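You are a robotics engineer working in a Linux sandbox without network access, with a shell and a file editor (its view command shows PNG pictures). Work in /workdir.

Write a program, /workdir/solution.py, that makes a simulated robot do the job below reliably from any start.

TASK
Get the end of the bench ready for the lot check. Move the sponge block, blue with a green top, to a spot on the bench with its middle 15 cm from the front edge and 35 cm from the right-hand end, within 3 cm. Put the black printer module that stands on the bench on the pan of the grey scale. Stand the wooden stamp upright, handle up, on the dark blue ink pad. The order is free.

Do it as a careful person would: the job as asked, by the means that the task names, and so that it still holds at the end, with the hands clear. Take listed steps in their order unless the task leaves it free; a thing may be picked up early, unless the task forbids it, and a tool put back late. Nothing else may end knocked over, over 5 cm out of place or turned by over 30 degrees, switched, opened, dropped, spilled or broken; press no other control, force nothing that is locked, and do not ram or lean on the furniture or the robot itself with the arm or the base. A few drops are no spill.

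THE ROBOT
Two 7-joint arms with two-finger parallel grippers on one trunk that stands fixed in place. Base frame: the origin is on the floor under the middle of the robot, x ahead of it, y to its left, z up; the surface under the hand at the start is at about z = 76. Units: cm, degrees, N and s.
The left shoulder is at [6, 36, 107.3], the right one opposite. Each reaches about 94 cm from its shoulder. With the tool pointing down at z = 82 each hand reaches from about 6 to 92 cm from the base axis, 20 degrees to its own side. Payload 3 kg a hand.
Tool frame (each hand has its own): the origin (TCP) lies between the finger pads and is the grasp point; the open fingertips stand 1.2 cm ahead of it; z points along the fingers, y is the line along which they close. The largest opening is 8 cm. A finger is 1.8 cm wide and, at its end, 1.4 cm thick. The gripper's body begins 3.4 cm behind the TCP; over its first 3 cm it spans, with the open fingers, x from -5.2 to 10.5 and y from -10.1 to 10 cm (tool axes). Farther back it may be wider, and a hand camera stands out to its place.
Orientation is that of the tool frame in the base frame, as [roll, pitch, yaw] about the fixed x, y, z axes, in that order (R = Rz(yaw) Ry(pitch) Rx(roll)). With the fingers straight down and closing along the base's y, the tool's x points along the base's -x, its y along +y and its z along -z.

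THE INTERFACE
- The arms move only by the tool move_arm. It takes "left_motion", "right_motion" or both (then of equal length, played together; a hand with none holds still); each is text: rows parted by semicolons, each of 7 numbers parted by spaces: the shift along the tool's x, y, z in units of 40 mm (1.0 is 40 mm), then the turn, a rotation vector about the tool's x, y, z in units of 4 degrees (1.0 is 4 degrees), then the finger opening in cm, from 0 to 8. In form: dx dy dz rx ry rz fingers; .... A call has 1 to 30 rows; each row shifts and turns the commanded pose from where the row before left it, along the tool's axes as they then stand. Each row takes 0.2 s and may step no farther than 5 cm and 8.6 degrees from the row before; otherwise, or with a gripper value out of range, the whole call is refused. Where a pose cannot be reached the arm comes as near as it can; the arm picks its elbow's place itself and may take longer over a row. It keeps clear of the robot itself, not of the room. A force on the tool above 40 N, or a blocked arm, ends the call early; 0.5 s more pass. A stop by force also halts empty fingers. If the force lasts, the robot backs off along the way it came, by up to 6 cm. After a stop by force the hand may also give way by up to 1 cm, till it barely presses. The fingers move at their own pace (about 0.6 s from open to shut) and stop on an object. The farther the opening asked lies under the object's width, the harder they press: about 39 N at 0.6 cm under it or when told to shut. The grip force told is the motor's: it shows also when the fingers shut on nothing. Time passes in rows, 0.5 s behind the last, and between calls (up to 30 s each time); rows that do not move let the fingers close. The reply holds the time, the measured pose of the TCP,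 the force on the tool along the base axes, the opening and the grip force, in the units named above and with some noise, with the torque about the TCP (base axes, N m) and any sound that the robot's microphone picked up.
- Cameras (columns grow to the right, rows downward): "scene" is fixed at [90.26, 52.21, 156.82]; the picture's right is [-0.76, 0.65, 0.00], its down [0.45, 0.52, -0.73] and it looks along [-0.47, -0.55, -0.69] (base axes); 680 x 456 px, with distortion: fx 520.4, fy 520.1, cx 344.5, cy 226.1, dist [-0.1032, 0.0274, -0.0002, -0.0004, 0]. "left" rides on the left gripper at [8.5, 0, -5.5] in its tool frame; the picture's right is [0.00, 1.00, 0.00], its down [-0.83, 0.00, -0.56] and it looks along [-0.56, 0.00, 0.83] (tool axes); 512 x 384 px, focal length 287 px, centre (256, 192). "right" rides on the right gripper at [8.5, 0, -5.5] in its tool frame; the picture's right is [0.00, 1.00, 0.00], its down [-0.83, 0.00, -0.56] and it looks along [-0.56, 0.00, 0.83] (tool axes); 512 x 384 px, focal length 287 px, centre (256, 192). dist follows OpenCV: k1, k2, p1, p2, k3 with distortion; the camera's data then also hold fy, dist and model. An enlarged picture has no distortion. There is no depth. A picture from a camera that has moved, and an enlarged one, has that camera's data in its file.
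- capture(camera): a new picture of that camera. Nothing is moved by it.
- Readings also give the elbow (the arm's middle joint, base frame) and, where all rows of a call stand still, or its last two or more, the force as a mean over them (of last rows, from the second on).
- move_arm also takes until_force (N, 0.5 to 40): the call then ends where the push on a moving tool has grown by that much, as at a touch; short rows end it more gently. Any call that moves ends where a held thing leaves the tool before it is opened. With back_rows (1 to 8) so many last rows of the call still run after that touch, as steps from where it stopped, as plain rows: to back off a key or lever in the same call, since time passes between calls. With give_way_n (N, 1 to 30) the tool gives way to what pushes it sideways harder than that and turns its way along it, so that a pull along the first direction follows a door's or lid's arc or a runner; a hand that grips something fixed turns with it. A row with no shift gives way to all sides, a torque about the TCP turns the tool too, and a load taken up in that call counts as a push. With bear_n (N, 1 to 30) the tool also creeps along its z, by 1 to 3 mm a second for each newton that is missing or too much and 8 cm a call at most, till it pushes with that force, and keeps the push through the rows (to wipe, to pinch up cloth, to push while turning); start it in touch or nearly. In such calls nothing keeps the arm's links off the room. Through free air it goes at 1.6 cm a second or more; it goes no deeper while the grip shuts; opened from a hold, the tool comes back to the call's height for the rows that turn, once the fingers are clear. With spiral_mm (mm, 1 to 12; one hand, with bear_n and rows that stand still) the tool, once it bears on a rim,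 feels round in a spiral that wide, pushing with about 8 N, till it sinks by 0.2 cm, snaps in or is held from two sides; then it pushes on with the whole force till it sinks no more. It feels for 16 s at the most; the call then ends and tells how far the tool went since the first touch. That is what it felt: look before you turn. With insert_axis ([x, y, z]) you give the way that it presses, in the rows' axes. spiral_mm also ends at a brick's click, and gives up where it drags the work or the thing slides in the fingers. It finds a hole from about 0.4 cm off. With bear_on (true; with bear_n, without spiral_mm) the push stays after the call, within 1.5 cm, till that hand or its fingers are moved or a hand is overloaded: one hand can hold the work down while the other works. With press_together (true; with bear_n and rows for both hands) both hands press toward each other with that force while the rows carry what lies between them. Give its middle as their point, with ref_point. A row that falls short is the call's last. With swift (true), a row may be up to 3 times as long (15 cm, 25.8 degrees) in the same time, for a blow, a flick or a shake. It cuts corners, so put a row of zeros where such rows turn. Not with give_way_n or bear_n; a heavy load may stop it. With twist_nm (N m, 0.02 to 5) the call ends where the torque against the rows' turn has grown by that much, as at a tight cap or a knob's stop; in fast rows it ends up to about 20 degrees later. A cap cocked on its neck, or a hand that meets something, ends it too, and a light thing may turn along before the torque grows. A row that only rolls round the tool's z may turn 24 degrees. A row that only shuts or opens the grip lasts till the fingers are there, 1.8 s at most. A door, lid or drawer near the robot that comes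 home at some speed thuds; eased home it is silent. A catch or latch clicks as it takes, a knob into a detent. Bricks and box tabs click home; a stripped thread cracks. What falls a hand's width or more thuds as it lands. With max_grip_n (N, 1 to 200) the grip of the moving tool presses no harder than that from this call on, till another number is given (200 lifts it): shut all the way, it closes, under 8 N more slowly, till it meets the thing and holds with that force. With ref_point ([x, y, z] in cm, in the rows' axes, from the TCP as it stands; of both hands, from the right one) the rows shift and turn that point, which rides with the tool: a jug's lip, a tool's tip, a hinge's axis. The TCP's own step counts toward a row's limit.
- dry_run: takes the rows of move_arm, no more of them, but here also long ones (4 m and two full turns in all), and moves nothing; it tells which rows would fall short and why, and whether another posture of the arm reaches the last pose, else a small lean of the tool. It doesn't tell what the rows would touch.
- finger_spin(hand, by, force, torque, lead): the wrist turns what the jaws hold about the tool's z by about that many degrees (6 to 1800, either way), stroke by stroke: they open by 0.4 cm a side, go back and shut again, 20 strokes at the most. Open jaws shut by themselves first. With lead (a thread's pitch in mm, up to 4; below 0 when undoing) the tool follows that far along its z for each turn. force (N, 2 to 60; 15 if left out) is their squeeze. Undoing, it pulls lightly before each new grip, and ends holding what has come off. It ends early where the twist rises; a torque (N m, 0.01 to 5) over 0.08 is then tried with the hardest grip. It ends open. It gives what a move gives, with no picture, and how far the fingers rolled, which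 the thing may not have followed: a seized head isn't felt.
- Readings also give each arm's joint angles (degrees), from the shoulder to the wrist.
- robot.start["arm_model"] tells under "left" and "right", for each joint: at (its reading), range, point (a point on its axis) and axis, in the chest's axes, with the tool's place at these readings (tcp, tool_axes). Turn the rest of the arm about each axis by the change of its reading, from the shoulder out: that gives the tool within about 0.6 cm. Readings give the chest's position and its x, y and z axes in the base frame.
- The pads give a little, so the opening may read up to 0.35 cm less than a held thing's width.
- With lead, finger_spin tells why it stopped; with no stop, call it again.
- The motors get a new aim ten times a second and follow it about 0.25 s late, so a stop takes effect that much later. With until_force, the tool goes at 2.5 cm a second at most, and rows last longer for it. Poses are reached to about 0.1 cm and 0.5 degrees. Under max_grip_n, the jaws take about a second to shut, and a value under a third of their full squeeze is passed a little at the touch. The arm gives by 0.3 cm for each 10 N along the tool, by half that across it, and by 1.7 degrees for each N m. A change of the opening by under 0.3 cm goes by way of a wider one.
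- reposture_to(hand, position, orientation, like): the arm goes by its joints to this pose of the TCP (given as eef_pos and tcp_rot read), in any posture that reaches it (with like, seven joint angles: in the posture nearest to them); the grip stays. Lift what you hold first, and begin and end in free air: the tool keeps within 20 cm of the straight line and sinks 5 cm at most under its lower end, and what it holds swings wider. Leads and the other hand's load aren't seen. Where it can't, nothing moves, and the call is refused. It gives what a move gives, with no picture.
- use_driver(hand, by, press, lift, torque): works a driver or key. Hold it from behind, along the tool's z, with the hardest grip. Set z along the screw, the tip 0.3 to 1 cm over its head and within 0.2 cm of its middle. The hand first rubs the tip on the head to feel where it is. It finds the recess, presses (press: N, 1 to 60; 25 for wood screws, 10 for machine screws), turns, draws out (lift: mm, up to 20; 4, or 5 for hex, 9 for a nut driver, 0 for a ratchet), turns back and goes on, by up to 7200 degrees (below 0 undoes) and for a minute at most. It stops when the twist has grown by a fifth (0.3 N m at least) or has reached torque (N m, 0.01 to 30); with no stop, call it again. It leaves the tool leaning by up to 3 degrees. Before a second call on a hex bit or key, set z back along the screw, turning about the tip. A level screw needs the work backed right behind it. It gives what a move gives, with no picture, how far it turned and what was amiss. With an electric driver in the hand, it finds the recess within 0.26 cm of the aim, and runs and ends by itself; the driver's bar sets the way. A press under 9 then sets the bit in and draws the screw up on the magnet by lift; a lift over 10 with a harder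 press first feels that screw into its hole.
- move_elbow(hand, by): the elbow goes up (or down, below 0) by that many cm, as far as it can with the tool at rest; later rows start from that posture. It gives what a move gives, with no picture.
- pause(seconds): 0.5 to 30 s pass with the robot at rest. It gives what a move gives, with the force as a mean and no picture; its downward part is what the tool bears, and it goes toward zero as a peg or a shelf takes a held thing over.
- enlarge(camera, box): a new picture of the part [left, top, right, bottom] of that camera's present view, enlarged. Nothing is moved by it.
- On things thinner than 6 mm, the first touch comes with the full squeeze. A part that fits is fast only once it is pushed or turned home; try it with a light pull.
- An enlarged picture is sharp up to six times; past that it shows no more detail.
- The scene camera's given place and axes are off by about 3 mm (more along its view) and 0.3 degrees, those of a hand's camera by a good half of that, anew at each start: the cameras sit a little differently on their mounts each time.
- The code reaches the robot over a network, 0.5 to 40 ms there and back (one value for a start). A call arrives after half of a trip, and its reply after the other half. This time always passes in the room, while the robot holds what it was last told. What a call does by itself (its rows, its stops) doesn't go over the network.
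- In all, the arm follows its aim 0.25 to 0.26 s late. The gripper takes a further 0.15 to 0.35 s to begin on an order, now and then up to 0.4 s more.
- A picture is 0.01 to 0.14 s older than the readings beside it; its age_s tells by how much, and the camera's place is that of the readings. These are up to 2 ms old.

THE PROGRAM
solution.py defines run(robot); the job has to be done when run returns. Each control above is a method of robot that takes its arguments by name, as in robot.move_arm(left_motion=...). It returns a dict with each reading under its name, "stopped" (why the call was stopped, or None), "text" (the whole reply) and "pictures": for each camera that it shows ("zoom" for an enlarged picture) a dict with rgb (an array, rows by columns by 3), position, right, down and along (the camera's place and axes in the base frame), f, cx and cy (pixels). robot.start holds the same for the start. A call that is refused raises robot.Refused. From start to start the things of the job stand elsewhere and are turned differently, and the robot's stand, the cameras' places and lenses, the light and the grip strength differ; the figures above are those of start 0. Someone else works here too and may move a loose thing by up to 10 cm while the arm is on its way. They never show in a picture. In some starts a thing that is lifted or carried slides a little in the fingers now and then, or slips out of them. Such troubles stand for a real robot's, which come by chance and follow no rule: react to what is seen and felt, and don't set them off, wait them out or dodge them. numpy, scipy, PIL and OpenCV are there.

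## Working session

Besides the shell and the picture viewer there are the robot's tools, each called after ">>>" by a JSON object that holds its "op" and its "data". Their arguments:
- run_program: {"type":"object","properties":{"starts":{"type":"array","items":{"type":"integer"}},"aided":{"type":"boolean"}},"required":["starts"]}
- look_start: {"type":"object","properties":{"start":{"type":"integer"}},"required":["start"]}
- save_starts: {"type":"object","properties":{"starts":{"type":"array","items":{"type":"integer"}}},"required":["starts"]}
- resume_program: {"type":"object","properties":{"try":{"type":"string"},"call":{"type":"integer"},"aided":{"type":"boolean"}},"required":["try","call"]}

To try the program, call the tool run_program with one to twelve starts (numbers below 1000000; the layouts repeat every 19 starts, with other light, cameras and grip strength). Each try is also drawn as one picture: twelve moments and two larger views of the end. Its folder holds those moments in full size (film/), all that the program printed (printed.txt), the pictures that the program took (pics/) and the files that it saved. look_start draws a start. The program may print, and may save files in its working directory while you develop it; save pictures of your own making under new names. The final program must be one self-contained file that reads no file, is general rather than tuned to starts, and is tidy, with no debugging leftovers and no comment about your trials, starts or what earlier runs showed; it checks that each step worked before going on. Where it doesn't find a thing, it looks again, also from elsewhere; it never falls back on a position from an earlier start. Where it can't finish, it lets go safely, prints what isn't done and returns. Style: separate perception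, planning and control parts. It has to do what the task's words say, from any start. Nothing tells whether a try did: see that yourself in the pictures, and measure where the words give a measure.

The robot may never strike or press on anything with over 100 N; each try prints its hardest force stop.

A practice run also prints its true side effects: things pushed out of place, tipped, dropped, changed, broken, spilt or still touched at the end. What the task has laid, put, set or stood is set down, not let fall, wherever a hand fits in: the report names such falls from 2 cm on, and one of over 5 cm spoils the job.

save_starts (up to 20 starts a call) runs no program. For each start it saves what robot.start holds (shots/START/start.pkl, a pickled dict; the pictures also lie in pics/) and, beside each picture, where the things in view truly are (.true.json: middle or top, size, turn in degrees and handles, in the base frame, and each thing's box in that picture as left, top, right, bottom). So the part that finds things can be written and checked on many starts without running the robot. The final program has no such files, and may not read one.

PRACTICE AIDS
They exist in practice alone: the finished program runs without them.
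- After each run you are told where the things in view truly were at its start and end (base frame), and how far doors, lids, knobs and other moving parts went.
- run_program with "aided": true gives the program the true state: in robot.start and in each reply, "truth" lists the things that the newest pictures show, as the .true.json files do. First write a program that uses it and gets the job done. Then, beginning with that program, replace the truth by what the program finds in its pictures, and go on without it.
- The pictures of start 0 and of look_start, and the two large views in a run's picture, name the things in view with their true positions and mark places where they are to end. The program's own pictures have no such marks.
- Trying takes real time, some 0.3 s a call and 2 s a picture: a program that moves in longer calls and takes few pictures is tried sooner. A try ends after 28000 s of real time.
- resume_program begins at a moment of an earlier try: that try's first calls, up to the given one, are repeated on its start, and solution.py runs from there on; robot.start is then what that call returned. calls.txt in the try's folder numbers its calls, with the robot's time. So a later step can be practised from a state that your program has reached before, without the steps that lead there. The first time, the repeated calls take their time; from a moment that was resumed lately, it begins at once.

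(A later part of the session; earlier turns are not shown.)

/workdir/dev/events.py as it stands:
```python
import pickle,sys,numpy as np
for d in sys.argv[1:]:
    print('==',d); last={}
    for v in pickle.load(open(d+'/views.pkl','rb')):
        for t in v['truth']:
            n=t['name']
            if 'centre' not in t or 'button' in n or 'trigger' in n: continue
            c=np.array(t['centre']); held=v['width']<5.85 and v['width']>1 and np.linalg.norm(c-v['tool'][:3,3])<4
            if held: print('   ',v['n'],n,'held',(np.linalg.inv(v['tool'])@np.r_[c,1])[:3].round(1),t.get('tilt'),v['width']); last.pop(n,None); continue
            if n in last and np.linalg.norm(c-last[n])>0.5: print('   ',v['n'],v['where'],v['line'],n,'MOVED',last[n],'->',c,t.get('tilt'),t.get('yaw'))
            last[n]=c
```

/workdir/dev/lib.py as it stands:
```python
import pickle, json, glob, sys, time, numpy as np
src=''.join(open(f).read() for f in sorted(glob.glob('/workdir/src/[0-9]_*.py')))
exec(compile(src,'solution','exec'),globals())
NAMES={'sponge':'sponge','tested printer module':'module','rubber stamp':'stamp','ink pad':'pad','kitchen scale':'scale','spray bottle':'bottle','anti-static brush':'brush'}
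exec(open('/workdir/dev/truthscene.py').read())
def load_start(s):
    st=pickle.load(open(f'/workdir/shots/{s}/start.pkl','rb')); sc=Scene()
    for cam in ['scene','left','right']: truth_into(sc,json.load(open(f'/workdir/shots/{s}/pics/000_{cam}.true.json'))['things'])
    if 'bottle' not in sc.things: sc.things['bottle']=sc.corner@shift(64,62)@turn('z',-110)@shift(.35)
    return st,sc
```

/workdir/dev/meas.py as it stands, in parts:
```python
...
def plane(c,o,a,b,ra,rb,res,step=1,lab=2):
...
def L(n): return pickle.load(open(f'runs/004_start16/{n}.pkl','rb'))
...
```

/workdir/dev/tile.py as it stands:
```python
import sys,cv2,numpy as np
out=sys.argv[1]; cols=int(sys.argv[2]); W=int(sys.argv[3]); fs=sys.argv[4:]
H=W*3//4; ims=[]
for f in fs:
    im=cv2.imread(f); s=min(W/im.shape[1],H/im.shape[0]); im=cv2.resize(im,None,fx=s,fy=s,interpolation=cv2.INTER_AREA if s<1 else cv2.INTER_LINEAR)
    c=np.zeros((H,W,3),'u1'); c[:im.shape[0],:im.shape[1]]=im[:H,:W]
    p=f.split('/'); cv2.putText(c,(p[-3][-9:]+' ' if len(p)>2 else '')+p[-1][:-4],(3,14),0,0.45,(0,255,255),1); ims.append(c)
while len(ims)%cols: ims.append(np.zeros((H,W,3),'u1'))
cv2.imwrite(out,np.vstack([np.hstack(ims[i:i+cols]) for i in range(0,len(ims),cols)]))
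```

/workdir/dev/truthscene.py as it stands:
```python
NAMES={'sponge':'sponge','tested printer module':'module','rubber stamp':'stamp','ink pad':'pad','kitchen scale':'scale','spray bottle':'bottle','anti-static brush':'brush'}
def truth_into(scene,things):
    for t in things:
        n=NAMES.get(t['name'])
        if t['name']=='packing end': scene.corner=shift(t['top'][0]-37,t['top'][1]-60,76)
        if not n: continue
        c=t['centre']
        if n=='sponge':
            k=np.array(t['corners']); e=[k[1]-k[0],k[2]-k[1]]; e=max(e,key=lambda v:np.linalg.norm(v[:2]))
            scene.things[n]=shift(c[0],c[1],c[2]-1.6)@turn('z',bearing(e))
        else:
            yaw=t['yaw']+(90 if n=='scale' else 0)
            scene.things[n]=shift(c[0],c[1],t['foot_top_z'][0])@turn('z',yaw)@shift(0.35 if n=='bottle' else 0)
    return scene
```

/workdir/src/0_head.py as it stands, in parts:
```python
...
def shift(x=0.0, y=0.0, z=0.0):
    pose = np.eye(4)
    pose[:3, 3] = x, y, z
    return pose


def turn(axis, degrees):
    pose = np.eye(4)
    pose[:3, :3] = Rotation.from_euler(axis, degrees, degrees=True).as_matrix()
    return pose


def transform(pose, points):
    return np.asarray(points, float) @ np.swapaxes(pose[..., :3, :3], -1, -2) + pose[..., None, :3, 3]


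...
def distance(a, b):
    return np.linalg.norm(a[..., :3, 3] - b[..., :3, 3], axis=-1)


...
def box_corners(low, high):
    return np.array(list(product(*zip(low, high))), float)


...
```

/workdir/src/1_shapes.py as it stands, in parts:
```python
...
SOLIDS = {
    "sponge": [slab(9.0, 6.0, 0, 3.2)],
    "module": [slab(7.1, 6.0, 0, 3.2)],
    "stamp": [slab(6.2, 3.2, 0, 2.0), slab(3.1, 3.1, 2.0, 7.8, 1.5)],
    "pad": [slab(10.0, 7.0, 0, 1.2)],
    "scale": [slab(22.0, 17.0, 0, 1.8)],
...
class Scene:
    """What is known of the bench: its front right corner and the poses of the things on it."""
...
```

View /workdir/dev/t.png

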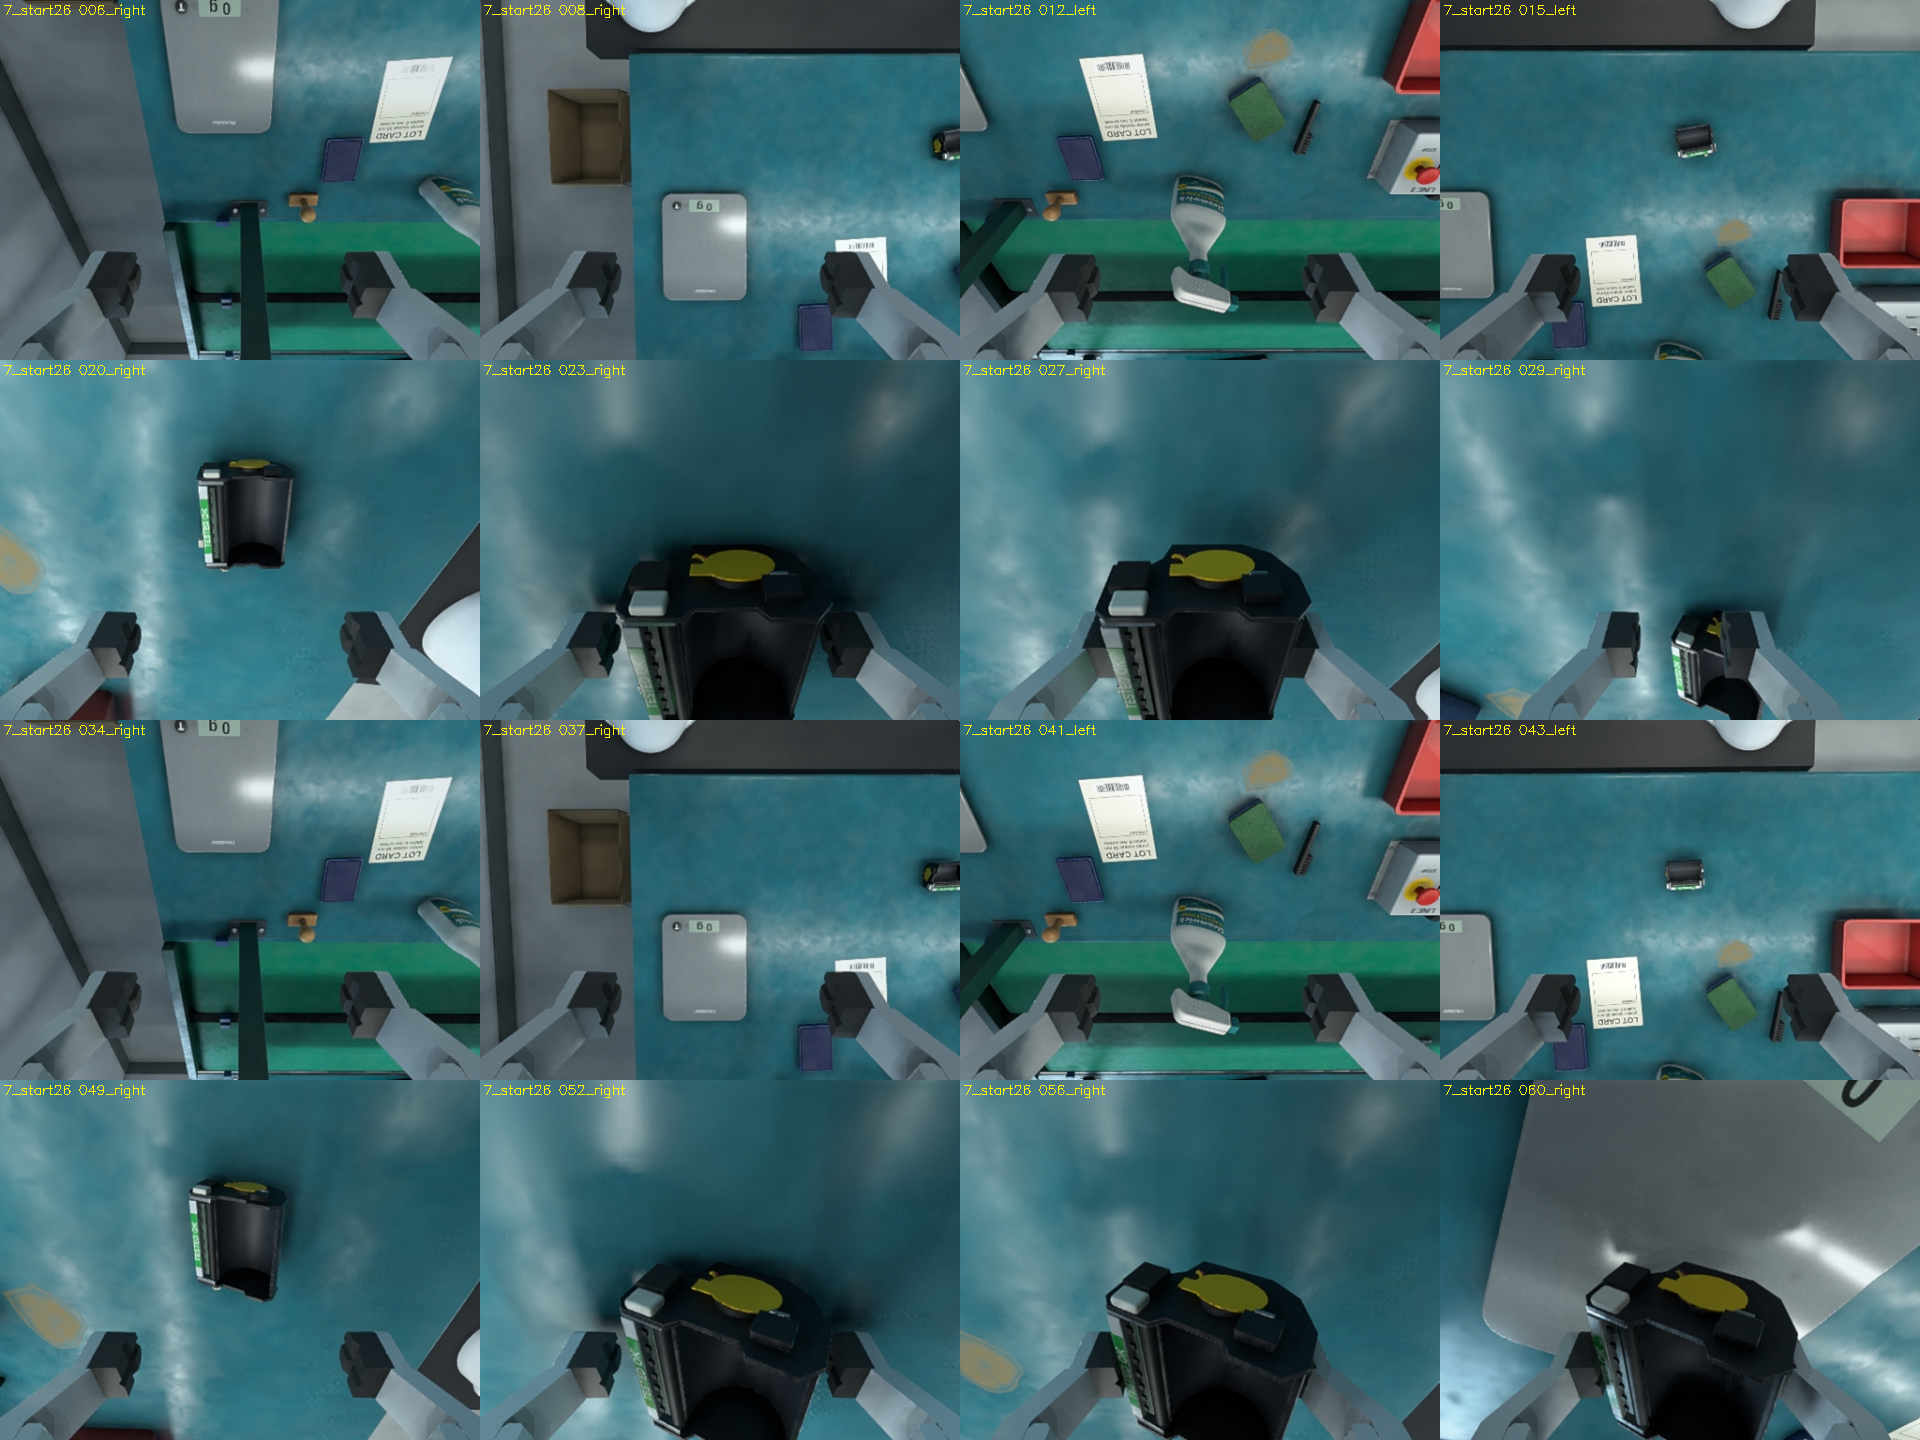

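```bash
cd /workdir; cat > dev/data.py <<'E'
import pickle,glob,re,cv2,numpy as np
def load_run(d):
    vs=pickle.load(open(d+'/views.pkl','rb'))
    fs=sorted(f for f in glob.glob(d+'/pics/*.png') if not f.split('/')[-1].startswith('000_') and re.search(r'\d+_(left|right)\.png',f))
    assert len(fs)==len(vs),(d,len(fs),len(vs))
    for v,f in zip(vs,fs):
        v['file']=f; v['hand']='left' if 'left' in f else 'right'
    return vs
def picture(v):
    return dict(v['pic'],rgb=cv2.imread(v['file'])[:,:,::-1].copy())
RUNS=sorted(glob.glob('/workdir/runs/00[567]_start*'),key=lambda d:int(d.split('start')[-1]))
E
python - <<'E'
import sys; sys.path.insert(0,'dev')
from lib import *; from data import *
for d in RUNS:
    s=int(d.split('start')[-1]); vs=load_run(d); st,sc=load_start(s%19)
    a=Scene()
    for v in vs[:4]: truth_into(a,v['truth'])
    print(s,len(vs),{n:round(float(distance(a.things[n],sc.things[n])),1) for n in a.things if n in sc.things and distance(a.things[n],sc.things[n])>0.2}, round(float(distance(a.corner,sc.corner)),1))
E
python dev/events.py runs/00[567]_* | awk '/==/{print} /held/{print}' | head -150
```

```text
0 31 {} 0.0
1 31 {} 0.0
2 31 {} 0.0
3 31 {} 0.0
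12 51 {} 0.0
13 39 {} 0.0
16 31 {} 0.0
23 31 {} 0.0
24 31 {} 0.0
25 31 {} 0.0
26 39 {} 0.0
27 31 {} 0.0
28 31 {} 0.0
29 31 {} 0.0
30 31 {} 0.0
31 39 {} 0.0
33 31 {} 0.0
34 31 {} 0.0
36 31 {} 0.0
== runs/005_start0
    20 tested printer module held [ 0.  -0.1  0.3] 2 5.72
    22 tested printer module held [ 0.  -0.   0.4] 2 5.72
    44 sponge held [0.2 0.  0.3] None 3.36
    46 sponge held [0.1 0.  0.3] None 3.36
    68 rubber stamp held [-0.2 -0.   2.3] 0 3.03
    70 rubber stamp held [-0.1 -0.   2.2] 0 3.03
== runs/006_start1
    20 tested printer module held [ 0.1 -0.   0.4] 0 5.72
    22 tested printer module held [ 0.1 -0.   0.4] 0 5.72
    44 sponge held [-0.   0.1  0.4] None 5.37
    47 sponge held [-0.   0.   0.3] None 5.37
    69 rubber stamp held [0.4 0.  2.8] 1 3.02
    71 rubber stamp held [0.3 0.1 2.8] 1 3.02
== runs/006_start12
    21 tested printer module held [-0.2  0.1  0.3] 0 5.72
    43 tested printer module held [ 0.1 -0.2 -0. ] 26 5.57
    45 tested printer module held [ 0.1 -0.2  0.1] 28 5.57
    67 sponge held [-0.   0.   0.3] None 4.74
    69 sponge held [-0.1  0.   0.3] None 4.74
    123 rubber stamp held [1.4 0.  1.7] 1 3.02
    125 rubber stamp held [ 1.3 -0.   1.7] 0 3.02
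== runs/006_start13
    20 tested printer module held [ 0.1 -0.1  0.4] 0 5.73
    23 tested printer module held [ 0.1 -0.   0.3] 0 5.73
    46 sponge held [ 0.1 -0.   0.3] None 5.25
    48 sponge held [-0.   0.   0.3] None 5.25
    70 rubber stamp held [ 0.5 -0.1  3.8] 2 2.76
    91 rubber stamp held [ 0.  -0.   2.3] 0 2.97
    93 rubber stamp held [-0.  -0.1  2.3] 0 2.97
== runs/006_start16
    20 tested printer module held [ 0.  -0.1  0.4] 0 5.71
    22 tested printer module held [ 0.  -0.   0.4] 0 5.71
    44 sponge held [0.2 0.  0.3] None 5.18
    46 sponge held [ 0.1 -0.   0.3] None 5.18
    68 rubber stamp held [0.8 0.1 2. ] 0 3.03
    70 rubber stamp held [0.8 0.  2. ] 0 3.03
== runs/006_start2
    21 tested printer module held [-0.   0.1  0.4] 0 5.72
    24 tested printer module held [-0.   0.   0.3] 1 5.72
    46 sponge held [-0.1 -0.   0.1] None 4.88
    48 sponge held [-0.1 -0.   0.2] None 4.88
    70 rubber stamp held [ 0.8 -0.   1.9] 0 3.05
    72 rubber stamp held [0.8 0.1 1.9] 0 3.05
== runs/006_start3
    20 tested printer module held [ 0.  -0.   0.3] 1 5.73
    22 tested printer module held [ 0.  -0.1  0.3] 1 5.73
    44 sponge held [0.  0.  0.4] None 4.94
    46 sponge held [ 0.  -0.   0.4] None 4.94
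    68 rubber stamp held [1.6 0.  1.6] 0 3.0
    70 rubber stamp held [1.5 0.  1.6] 1 3.0
== runs/007_start23
    21 tested printer module held [-0.1  0.1  0.4] 0 5.7
    24 tested printer module held [-0.1  0.   0.3] 0 5.7
    46 sponge held [-0.1 -0.   0.2] None 5.2
    48 sponge held [-0.  -0.   0.3] None 5.2
    70 rubber stamp held [0.8 0.  2.1] 0 3.01
    72 rubber stamp held [0.8 0.  2.1] 0 3.01
== runs/007_start24
    20 tested printer module held [-0.2  0.1  0.2] 0 5.69
    22 tested printer module held [-0.1  0.1  0.2] 0 5.69
    44 sponge held [0.  0.  0.3] None 4.7
    46 sponge held [-0.   0.   0.4] None 4.7
    68 rubber stamp held [0.8 0.  2.1] 0 3.01
    70 rubber stamp held [ 0.8 -0.1  2.1] 0 3.01
== runs/007_start25
    21 tested printer module held [ 0.2 -0.1  0.3] 0 5.71
    23 tested printer module held [ 0.2 -0.1  0.3] 0 5.71
    45 sponge held [-0.1 -0.   0.4] None 5.23
    47 sponge held [-0.1  0.   0.3] None 5.23
    69 rubber stamp held [ 0.7 -0.   2. ] 1 3.0
    71 rubber stamp held [0.7 0.  2. ] 1 3.0
== runs/007_start26
    21 tested printer module held [-0.1 -0.1  0.3] 0 5.74
    43 tested printer module held [ 0.2  0.2 -0. ] 27 5.55
    46 tested printer module held [ 0.1  0.2 -0. ] 27 5.55
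    68 sponge held [0.1 0.  0.3] None 5.09
    70 sponge held [0.2 0.  0.3] None 4.52
    92 rubber stamp held [0.6 0.  2.5] 1 3.01
    94 rubber stamp held [0.5 0.1 2.4] 3 3.01
== runs/007_start27
    21 tested printer module held [ 0.  -0.1  0.2] 1 5.73
    23 tested printer module held [ 0.1 -0.1  0.2] 1 5.73
    45 sponge held [0.1 0.  0.6] None 5.18
    47 sponge held [ 0.1 -0.   0.5] None 5.18
    69 rubber stamp held [ 0.3 -0.1  2. ] 0 3.02
    71 rubber stamp held [ 0.3 -0.1  2.1] 1 3.02
== runs/007_start28
    21 tested printer module held [0.1 0.  0.2] 2 5.73
    23 tested printer module held [0.1 0.1 0.2] 2 5.73
    45 sponge held [-0.   0.   0.2] None 5.28
    47 sponge held [-0.   0.   0.2] None 5.28
    69 rubber stamp held [0.2 0.  2.2] 0 3.04
    71 rubber stamp held [ 0.1 -0.   2.2] 1 3.04
== runs/007_start29
    20 tested printer module held [-0.2 -0.1  0.3] 0 5.74
    22 tested printer module held [-0.2 -0.1  0.3] 0 5.74
    45 sponge held [0.  0.1 0.2] None 5.11
    47 sponge held [-0.  -0.   0.2] None 5.11
    69 rubber stamp held [ 0.2 -0.   2.1] 0 3.0
    71 rubber stamp held [0.2 0.1 2.2] 0 3.0
== runs/007_start30
    21 tested printer module held [ 0.1 -0.1  0.2] 0 5.74
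    23 tested printer module held [ 0.1 -0.1  0.3] 0 5.74
    45 sponge held [-0.1 -0.1  0.2] None 5.28
    47 sponge held [-0.2  0.   0.3] None 5.28
    69 rubber stamp held [0.2 0.  2.3] 1 3.01
    71 rubber stamp held [0.2 0.1 2.3] 1 3.01
== runs/007_start31
    21 tested printer module held [-0.1  0.1  0.2] 0 5.71
    43 tested printer module held [-0.  -0.1 -0.1] 23 5.57
    45 tested printer module held [ 0.  -0.2 -0.1] 23 5.57
    67 sponge held [0.1 0.1 0.3] None 5.35
    69 sponge held [0.1 0.  0.3] None 5.35
    92 rubber stamp held [-2.   0.   1.1] 1 3.0
    94 rubber stamp held [-1.9 -0.   1. ] 0 3.0
== runs/007_start33
    21 tested printer module held [0.  0.1 0.3] 0 5.72
    23 tested printer module held [0.  0.1 0.3] 0 5.72
    45 sponge held [-0.2  0.   0.3] None 5.13
    47 sponge held [-0.2  0.   0.3] None 5.13
    70 rubber stamp held [0.8 0.  1.8] 0 3.01
    72 rubber stamp held [ 0.8 -0.1  1.9] 0 3.01
== runs/007_start34
    20 tested printer module held [ 0.1 -0.1  0.3] 1 5.72
    22 tested printer module held [ 0.1 -0.   0.3] 0 5.72
    44 sponge held [-0.1  0.1  0.2] None 5.2
    46 sponge held [-0.   0.   0.3] None 5.2
    69 rubber stamp held [0.3 0.  2.2] 0 3.01
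    71 rubber stamp held [0.2 0.  2.2] 0 3.01
== runs/007_start36
    20 tested printer module held [0.  0.1 0.3] 0 5.72
    23 tested printer module held [0.  0.1 0.3] 0 5.72
    45 sponge held [0.2 0.  0.3] None 5.29
    47 sponge held [ 0.1 -0.   0.3] None 5.29
    69 rubber stamp held [0.  0.  2.2] 1 2.98
    71 rubber stamp held [ 0.1 -0.   2.2] 1 2.98
```

```bash
cd /workdir; cat > dev/colors.py <<'E'
import sys; sys.path.insert(0,'dev')
from lib import *; from data import *
def proj(c,P):
    d=P-c['position']; z=d@c['along']
    return np.stack([c['cx']+c['f']*(d@c['right'])/z,c['cy']+c['f']*(d@c['down'])/z],-1),z
def fill(c,P,er=1):
    uv,z=proj(c,P); m=np.zeros((384,512),'u1')
    if z.min()<2: return m>0
    cv2.fillConvexPoly(m,cv2.convexHull(np.round(np.clip(uv,-3000,3000)).astype('i4')),1)
    if er>0: m=cv2.erode(m,np.ones((2*er+1,)*2,'u1'))
    if er<0: m=cv2.dilate(m,np.ones((1-2*er,)*2,'u1'))
    return m>0
rows=[]; rng=np.random.default_rng(0)
for d in RUNS:
    s=int(d.split('start')[-1]); vs=load_run(d)
    for i,v in enumerate(vs):
        if not(v['where']=='survey' or v['line'] in(641,664)) : continue
        sc=Scene(); truth_into(sc,v['truth'])
        if sc.corner is None: sc.corner=corner
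        corner=sc.corner
        c=picture(v); rgb=c['rgb']; free=np.ones((384,512),bool); free[260:,:200]=0; free[260:,320:]=0
        sc.things.setdefault('bottle',sc.corner@shift(64,62)@turn('z',-110)@shift(.35)); sc.things.setdefault('brush',sc.corner@shift(49.9,82.3)@turn('z',-10))
        M={}; occ=np.zeros_like(free)
        for n in ['bottle','stamp','module','sponge','brush','pad','scale']:
            if n not in sc.things: continue
            p=sc.things[n]
            if n=='sponge':
                M['sponge_top']=fill(c,transform(p,box_corners((-4.3,-2.8,3.2),(4.3,2.8,3.2))))&~occ
                M['sponge_side']=fill(c,transform(p,box_corners((-4.5,-3,0),(4.5,3,2.2))))&~occ&~fill(c,transform(p,box_corners((-4.5,-3,2.2),(4.5,3,3.2))),-1)
            elif n=='stamp':
                M['stamp']=(fill(c,transform(p,box_corners((-3,-1.5,2),(3,1.5,2))))|fill(c,transform(p,box_corners((-.9,-.9,5.3),(.9,.9,7)))))&~occ
            elif n=='bottle':
                M[n]=fill(c,transform(p,box_corners((-2.5,-1.5,10),(2.5,1.5,14))))
            elif n=='scale': M[n]=fill(c,transform(p,box_corners((-5,-7.5,1.8),(10,7.5,1.8))))&~occ; M['display']=fill(c,transform(p,box_corners((-9.5,-2.5,1.8),(-7.5,2.5,1.8))))&~occ
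            else: M[n]=fill(c,transform(p,box_corners(SOLIDS[n][0].low,SOLIDS[n][0].high)*.85+(0,0,.3)))&~occ
            for b in SOLIDS[n]: occ|=fill(c,transform(p,box_corners(b.low,b.high)),-3)
        M['card']=fill(c,transform(corner,box_corners((41,45,0),(49,51,0))))&~occ
        M['stain']=fill(c,transform(corner,box_corners((35.5,71.5,0),(38.5,74.5,0))))&~occ
        M['belt']=fill(c,transform(corner,box_corners((76,30,0),(84,90,0))))&~occ
        occ|=fill(c,transform(corner,box_corners((35,40,0),(55,56,0))))|fill(c,transform(corner,box_corners((32,68,0),(42,78,0))))|fill(c,transform(corner,box_corners((64,16,0),(73,26,30))))
        u,w=np.meshgrid(np.arange(512),np.arange(384)); ray=c['along']+((u-c['cx'])/c['f'])[...,None]*c['right']+((w-c['cy'])/c['f'])[...,None]*c['down']
        P=c['position']+ray*((76-c['position'][2])/ray[...,2:]) - corner[:3,3]
        M['bench']=(P[...,0]>1)&(P[...,0]<68)&(P[...,1]>1)&(P[...,1]<88)&~occ&(ray[...,2]<0)
        M['off']=((P[...,0]<-1)|(P[...,1]<-1))&(P[...,0]>-8)&(P[...,1]>-8)&(P[...,0]<60)&(ray[...,2]<0)
        b=rgb[M['bench']&free]
        if len(b)<3000: continue
        ref=np.median(b,0)
        for n,m in M.items():
            px=rgb[m&free]
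            if len(px)>10: rows.append((s,i,v['where'],n,ref,px[rng.integers(len(px),size=60 if n not in('bench','off') else 200)]))
pickle.dump(rows,open('dev/colors.pkl','wb')); print(len(rows))
E
python dev/colors.py; python - <<'E'
import pickle,numpy as np
rows=pickle.load(open('/workdir/dev/colors.pkl','rb'))
for s in sorted({r[0] for r in rows}):
    R=np.array([r[4] for r in rows if r[0]==s and r[3]=='bench']); 
    out=f'{s:3d} bench {np.percentile(R,10,0).round()} {np.percentile(R,90,0).round()}'
    for n in['scale','card','stamp','pad','sponge_top','module']:
        P=np.vstack([r[5] for r in rows if r[0]==s and r[3]==n]); out+=f' {n} {np.median(P,0).astype(int)}'
    print(out)
E
python -c "import matplotlib; print(matplotlib.__version__)"
```

```text
3029
  0 bench [ 49. 103. 109.] [ 66. 130. 140.] scale [154 149 142] card [255 254 245] stamp [139 103  70] pad [61 63 90] sponge_top [ 71 109  74] module [53 51 50]
  1 bench [ 55. 121. 140.] [ 68. 148. 167.] scale [154 161 168] card [255 254 253] stamp [167 129  95] pad [ 79  84 128] sponge_top [ 73 117  84] module [56 61 68]
  2 bench [ 53. 119. 137.] [ 71. 145. 162.] scale [154 155 157] card [254 253 252] stamp [151 120  90] pad [ 77  80 124] sponge_top [ 76 120  88] module [51 55 59]
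  3 bench [ 50. 113. 127.] [ 65. 143. 156.] scale [149 156 157] card [241 236 229] stamp [130 107  78] pad [ 68  74 108] sponge_top [ 73 119  83] module [45 49 52]
 12 bench [ 58. 127. 141.] [ 69. 152. 170.] scale [155 160 162] card [255 255 254] stamp [137 112  84] pad [ 78  83 124] sponge_top [ 79 128  91] module [71 75 79]
 13 bench [ 43.  93. 107.] [ 55. 116. 132.] scale [131 135 140] card [234 235 232] stamp [121  95  72] pad [ 61  65 101] sponge_top [60 97 70] module [40 42 46]
 16 bench [ 41.  96. 113.] [ 57. 127. 146.] scale [144 151 158] card [240 243 243] stamp [116  93  68] pad [ 65  71 109] sponge_top [ 59 100  73] module [47 53 59]
 23 bench [ 50. 109. 122.] [ 58. 129. 145.] scale [135 140 142] card [250 251 245] stamp [132 102  70] pad [56 60 89] sponge_top [ 68 108  77] module [53 55 59]
 24 bench [ 39.  92. 103.] [ 49. 115. 135.] scale [114 121 124] card [223 225 220] stamp [119  95  68] pad [54 59 88] sponge_top [54 91 66] module [31 35 38]
 25 bench [ 59. 132. 155.] [ 77. 157. 183.] scale [173 176 188] card [254 254 252] stamp [144 117  92] pad [ 75  81 130] sponge_top [ 81 131  99] module [53 58 68]
 26 bench [ 42.  96. 108.] [ 50. 115. 128.] scale [121 133 136] card [231 237 229] stamp [110  92  65] pad [47 54 81] sponge_top [57 97 68] module [48 55 57]
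 27 bench [ 43.  98. 112.] [ 51. 113. 128.] scale [132 139 144] card [227 231 226] stamp [133 105  77] pad [59 64 98] sponge_top [58 97 69] module [46 50 55]
 28 bench [ 50. 121. 142.] [ 62. 143. 167.] scale [150 166 178] card [244 250 253] stamp [158 132  99] pad [ 72  83 132] sponge_top [ 68 118  88] module [57 64 71]
 29 bench [ 50. 101. 102.] [ 65. 136. 145.] scale [151 147 137] card [255 255 246] stamp [140 106  71] pad [72 72 99] sponge_top [ 69 108  70] module [42 43 40]
 30 bench [ 43. 100. 119.] [ 57. 123. 144.] scale [127 140 155] card [246 249 248] stamp [128 104  80] pad [ 63  70 110] sponge_top [ 63 104  76] module [43 49 54]
 31 bench [ 43. 104. 123.] [ 53. 125. 150.] scale [120 130 139] card [231 234 234] stamp [106  87  69] pad [ 58  66 105] sponge_top [ 61 105  80] module [47 55 63]
 33 bench [ 52. 113. 132.] [ 63. 137. 157.] scale [141 151 159] card [254 254 254] stamp [157 125  93] pad [ 67  73 113] sponge_top [ 66 110  81] module [59 63 62]
 34 bench [ 45. 101. 114.] [ 59. 116. 129.] scale [138 136 139] card [252 248 236] stamp [138 105  75] pad [63 65 97] sponge_top [59 96 69] module [43 46 48]
 36 bench [ 45. 110. 133.] [ 53. 128. 156.] scale [128 144 158] card [230 237 240] stamp [140 118  90] pad [ 60  70 114] sponge_top [ 60 106  81] module [37 44 52]Traceback (most recent call last):
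  File "<string>", line 1, in <module>
    import matplotlib; print(matplotlib.__version__)
    ^^^^^^^^^^^^^^^^^
ModuleNotFoundError: No module named 'matplotlib'
```

```bash
cd /workdir; cat > dev/scatter.py <<'E'
import pickle,numpy as np,cv2
rows=pickle.load(open('/workdir/dev/colors.pkl','rb'))
COL=dict(bench=(160,140,40),off=(90,90,90),belt=(0,90,0),card=(255,255,255),stain=(0,255,255),scale=(190,190,190),display=(150,255,200),bottle=(255,200,255),sponge_top=(0,255,0),sponge_side=(255,120,0),pad=(255,0,160),stamp=(0,130,255),module=(0,0,255),brush=(120,0,120))
W=640; ims=[np.zeros((W,W,3),'u1') for _ in range(6)]
for n,c in COL.items():
    for r in rows:
        if r[3]!=n: continue
        px=r[5][:25 if n not in('bench',) else 200].astype(float)+8; ref=r[4]+8.
        a=np.log(px[:,0]/px[:,1]); b=np.log(px[:,2]/px[:,1]); L=np.log(px[:,1]/ref[1])
        b2=b-np.log(ref[2]/ref[1])+.125; a2=a+ .0*np.log(ref[2]/ref[1])
        def put(im,x,y):
            x=np.clip(x,0,W-1).astype(int); y=np.clip(y,0,W-1).astype(int); im[y,x]=c
        k=0 if n not in('module','brush','off') else 3
        for kk in {k,3} if n in('bench','pad','sponge_side') else {k}:
            put(ims[kk],400+a*350,320-b2*400); put(ims[kk+1],400+a*350,200-L*220); put(ims[kk+2],320+b2*400,200-L*220)
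for i,im in enumerate(ims):
    x0,xs,y0,ys=[(400,350,320,400),(400,350,200,220),(320,400,200,220)][i%3]
    for t in np.arange(-2,2,.2):
        cv2.putText(im,'%.1f'%t,(int(x0+t*xs)-8,635),0,.35,(255,255,255)); cv2.putText(im,'%.1f'%t,(0,int(y0-t*ys)+3),0,.35,(255,255,255))
        im[::6,np.clip(int(x0+t*xs),0,W-1)]=90; im[np.clip(int(y0-t*ys),0,W-1),::6]=90
for j,(n,c) in enumerate(COL.items()): cv2.putText(ims[0],n,(40,20+14*j),0,.45,c)
cv2.imwrite('dev/t.png',np.vstack([np.hstack(ims[:3]),np.hstack(ims[3:])]))
E
python dev/scatter.py
```

```text
(no output)
```

View /workdir/dev/t.png

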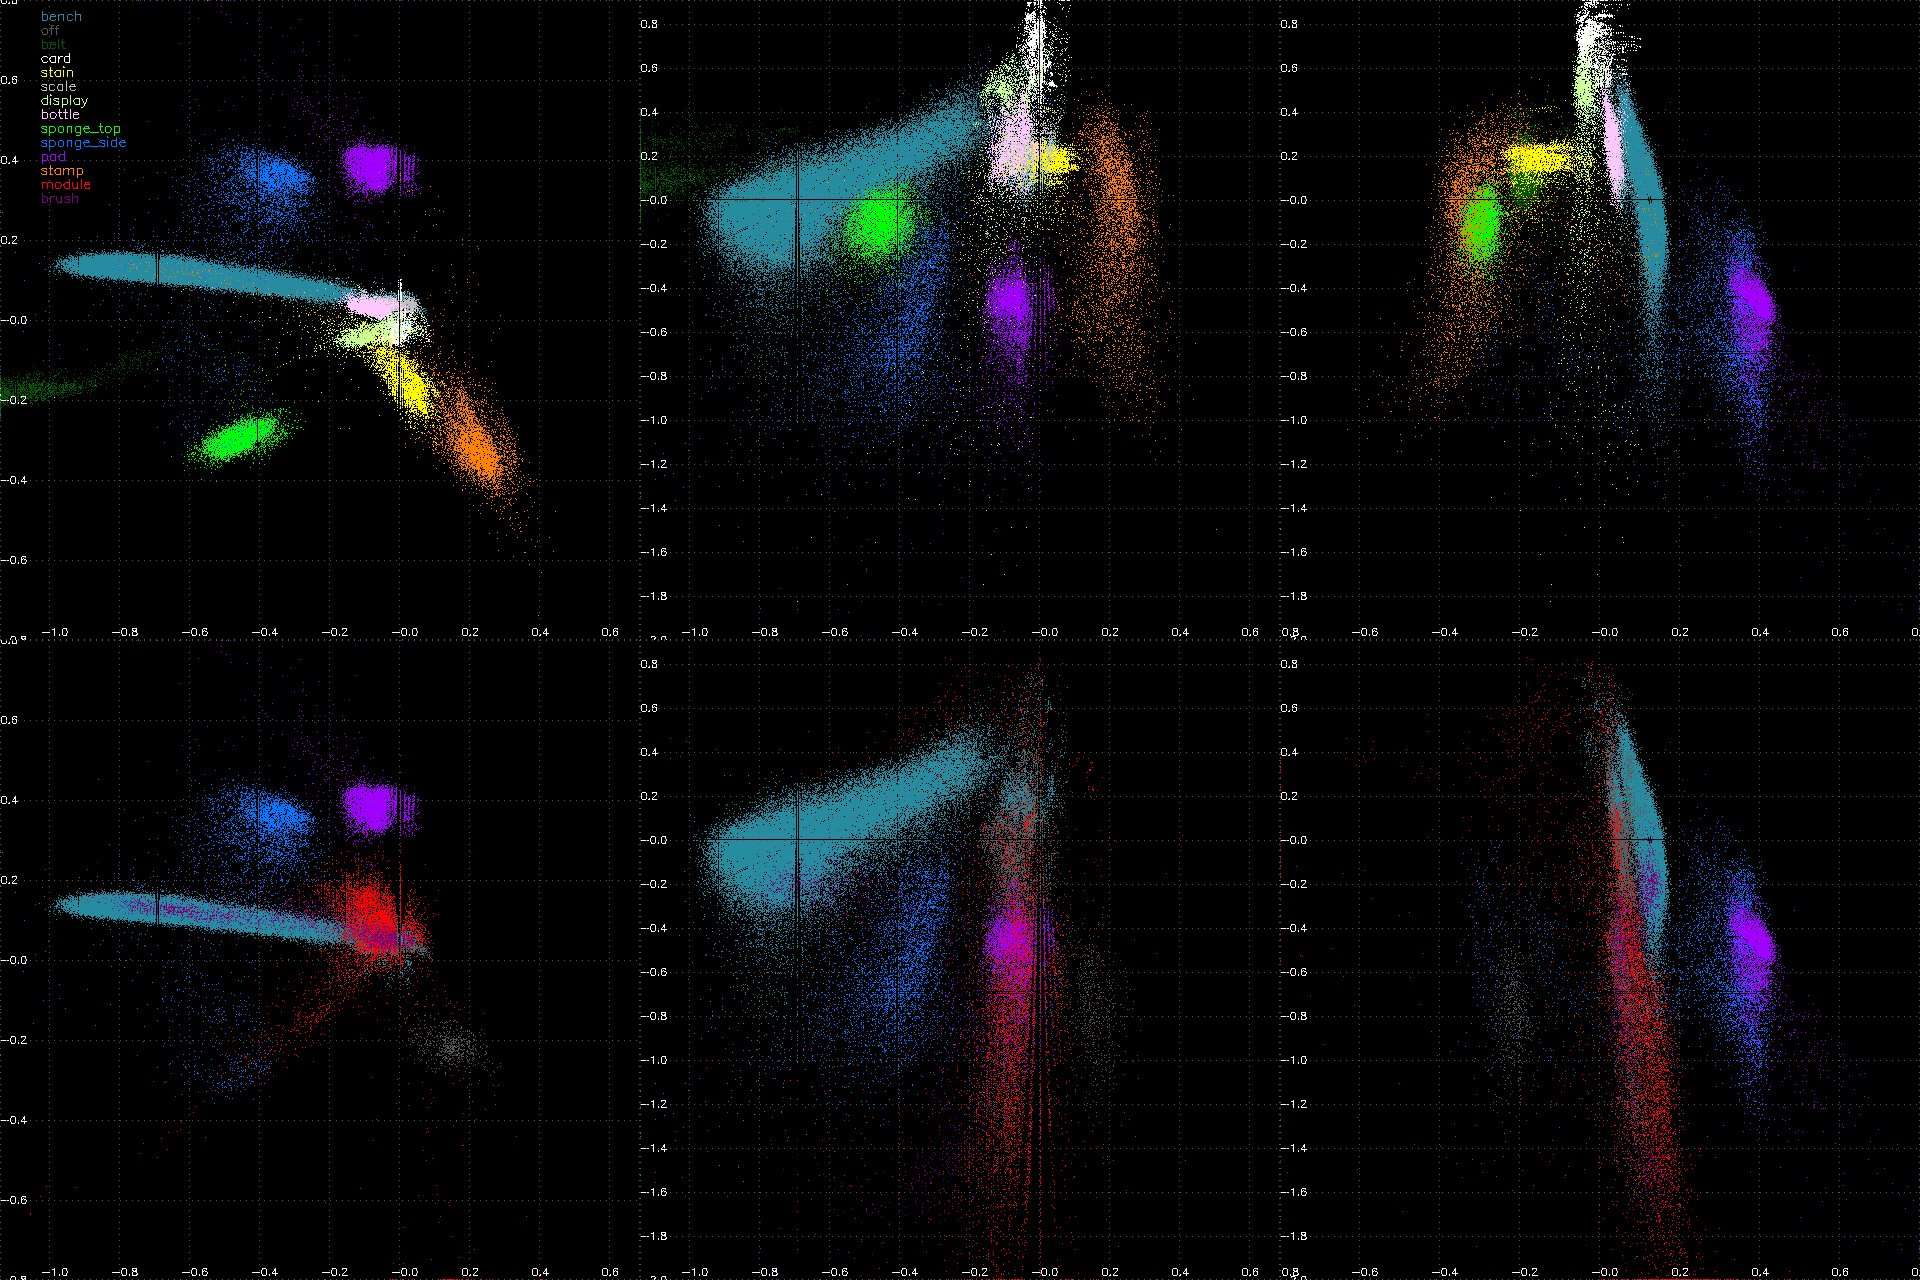

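```bash
cd /workdir; cat dev/meas.py; ls runs/004_start16; python dev/tile.py dev/t.png 3 640 runs/004_start16/mod_*.png runs/007_start26/pics/02[037]_right.png
```

```text
import pickle,numpy as np,cv2,sys
sys.path.insert(0,'dev')
from ortho import project
def plane(c,o,a,b,ra,rb,res,step=1,lab=2):
    A,Bq=np.meshgrid(np.arange(ra[0],ra[1],1/res),np.arange(rb[1],rb[0],-1/res))
    P=np.array(o)+A[...,None]*np.array(a)+Bq[...,None]*np.array(b)
    u,v=project(c,P); im=np.ascontiguousarray(cv2.remap(c['rgb'],u.astype('f4'),v.astype('f4'),cv2.INTER_LINEAR)[:,:,::-1])
    ov=im.copy()
    for x in range(int(np.ceil(ra[0])),int(ra[1])+1):
        if x%step: continue
        X=int((x-ra[0])*res); cv2.line(ov,(X,0),(X,5000),(0,0,255) if x==0 else (0,255,255),1)
        if x%lab==0: cv2.putText(im,str(x),(X+2,12),0,0.4,(0,0,255)); cv2.putText(ov,str(x),(X+2,12),0,0.4,(0,0,255))
    for y in range(int(np.ceil(rb[0])),int(rb[1])+1):
        if y%step: continue
        Y=int((rb[1]-y)*res); cv2.line(ov,(0,Y),(5000,Y),(0,0,255) if y==0 else (0,255,255),1)
        if y%lab==0: cv2.putText(im,str(y),(2,Y-2),0,0.4,(0,0,255)); cv2.putText(ov,str(y),(2,Y-2),0,0.4,(0,0,255))
    return cv2.addWeighted(im,0.6,ov,0.4,0)
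def L(n): return pickle.load(open(f'runs/004_start16/{n}.pkl','rb'))
def face(c,P):
    d=np.array(P)-c['position']; d[2]=0; d/=np.linalg.norm(d); return np.array([d[1],-d[0],0])
if __name__=='__main__':
    ims=[]
    for n in ['grip_side','grip_front','grip_back']:
        ims.append(plane(L(n)['z'],[60,20,108],[1,0,0],[0,0,1],(-22,13),(-3,33),18,2))
    cv2.imwrite('dev/g.png',np.hstack(ims))
    ims=[]
    a=np.array([np.cos(np.radians(-12)),np.sin(np.radians(-12)),0])
    ims.append(plane(L('st_b')['z'],[82.1,11.5,76],a,[0,0,1],(-4,4),(-1,9),70,1,1))
    c=L('st_a')['z']; ims.append(plane(c,[82.1,11.5,76],face(c,[82.1,11.5,76]),[0,0,1],(-4,4),(-1,9),70,1,1))
    ims.append(plane(L('fingers')['z'],[60,20,108],[1,0,0],[0,0,1],(-8,2),(-3,7),70,1,1))
    cv2.imwrite('dev/s.png',np.hstack(ims))
    import json
    def pic(f):
        c={k:np.array(v) for k,v in json.load(open(f+'.json')).items()}; c['rgb']=cv2.imread(f+'.png')[:,:,::-1].copy(); return c
    ims=[]
    a=np.array([np.cos(np.radians(-110)),np.sin(np.radians(-110)),0]); b=np.array([-a[1],a[0],0])
    ims.append(plane(pic('runs/003_start16/pics/013_left'),[82,22,76],a,[0,0,1],(-9,9),(-2,30),26,2))
    ims.append(plane(pic('runs/003_start16/pics/011_zoom'),[82,22,76],a,[0,0,1],(-9,9),(-2,30),26,2))
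    ims.append(plane(L('bot_b')['c'],[82,22,76],b,[0,0,1],(-9,9),(-2,30),26,2))
    ims.append(plane(L('bot_top')['c'],[82,22,76],a,[0,0,1],(-9,9),(-2,30),26,2))
    cv2.imwrite('dev/b.png',np.hstack(ims))
bot_a.pkl
bot_a.png
bot_b.pkl
bot_b.png
bot_top.pkl
bot_top.png
calls.txt
film
film.png
fingers.pkl
fingers.png
fingers2.pkl
fingers2.png
grip_back.pkl
grip_back.png
grip_front.pkl
grip_front.png
grip_side.pkl
grip_side.png
mod_a.pkl
mod_a.png
mod_b.pkl
mod_b.png
mod_top.pkl
mod_top.png
pics
printed.txt
solution.py
st_a.pkl
st_a.png
st_b.pkl
st_b.png
```

View /workdir/dev/t.png

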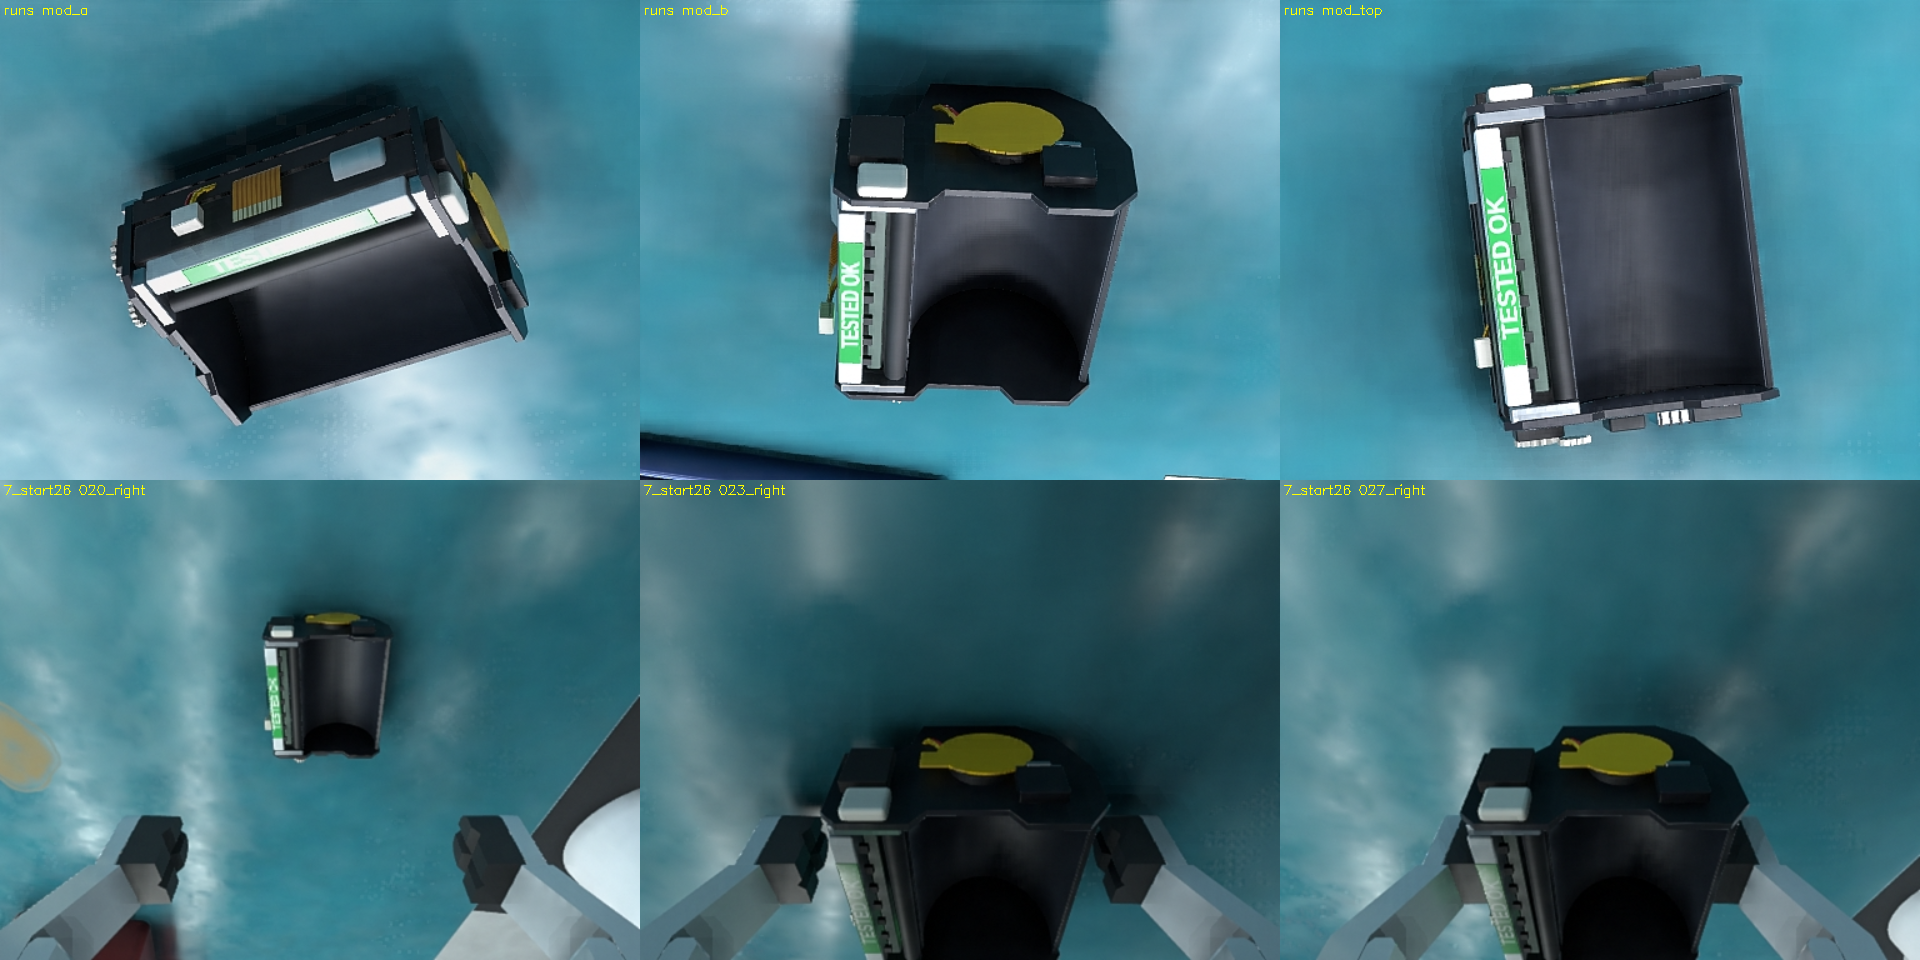

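```bash
cd /workdir; python - <<'E'
import sys; sys.path.insert(0,'dev')
from meas import *
a=np.array([np.cos(np.radians(-173)),np.sin(np.radians(-173)),0]); b=np.array([-a[1],a[0],0]); o=np.array([45.1,-5.8,76]); z=np.array([0,0,1.])
ims=[plane(L('mod_b')['z'],o+3.2*a,b,z,(-4,4),(-2,6),75,1,1),plane(L('mod_top')['z'],o+3.1*z,b,a,(-4,4),(-4,4),75,1,1),plane(L('mod_a')['z'],o+2.7*b,a,z,(-4,4),(-2,6),75,1,1)]
cv2.imwrite('dev/t.png',(255*(np.hstack(ims)/255)**.6).astype('u1'))
E
```

```text
(no output)
```

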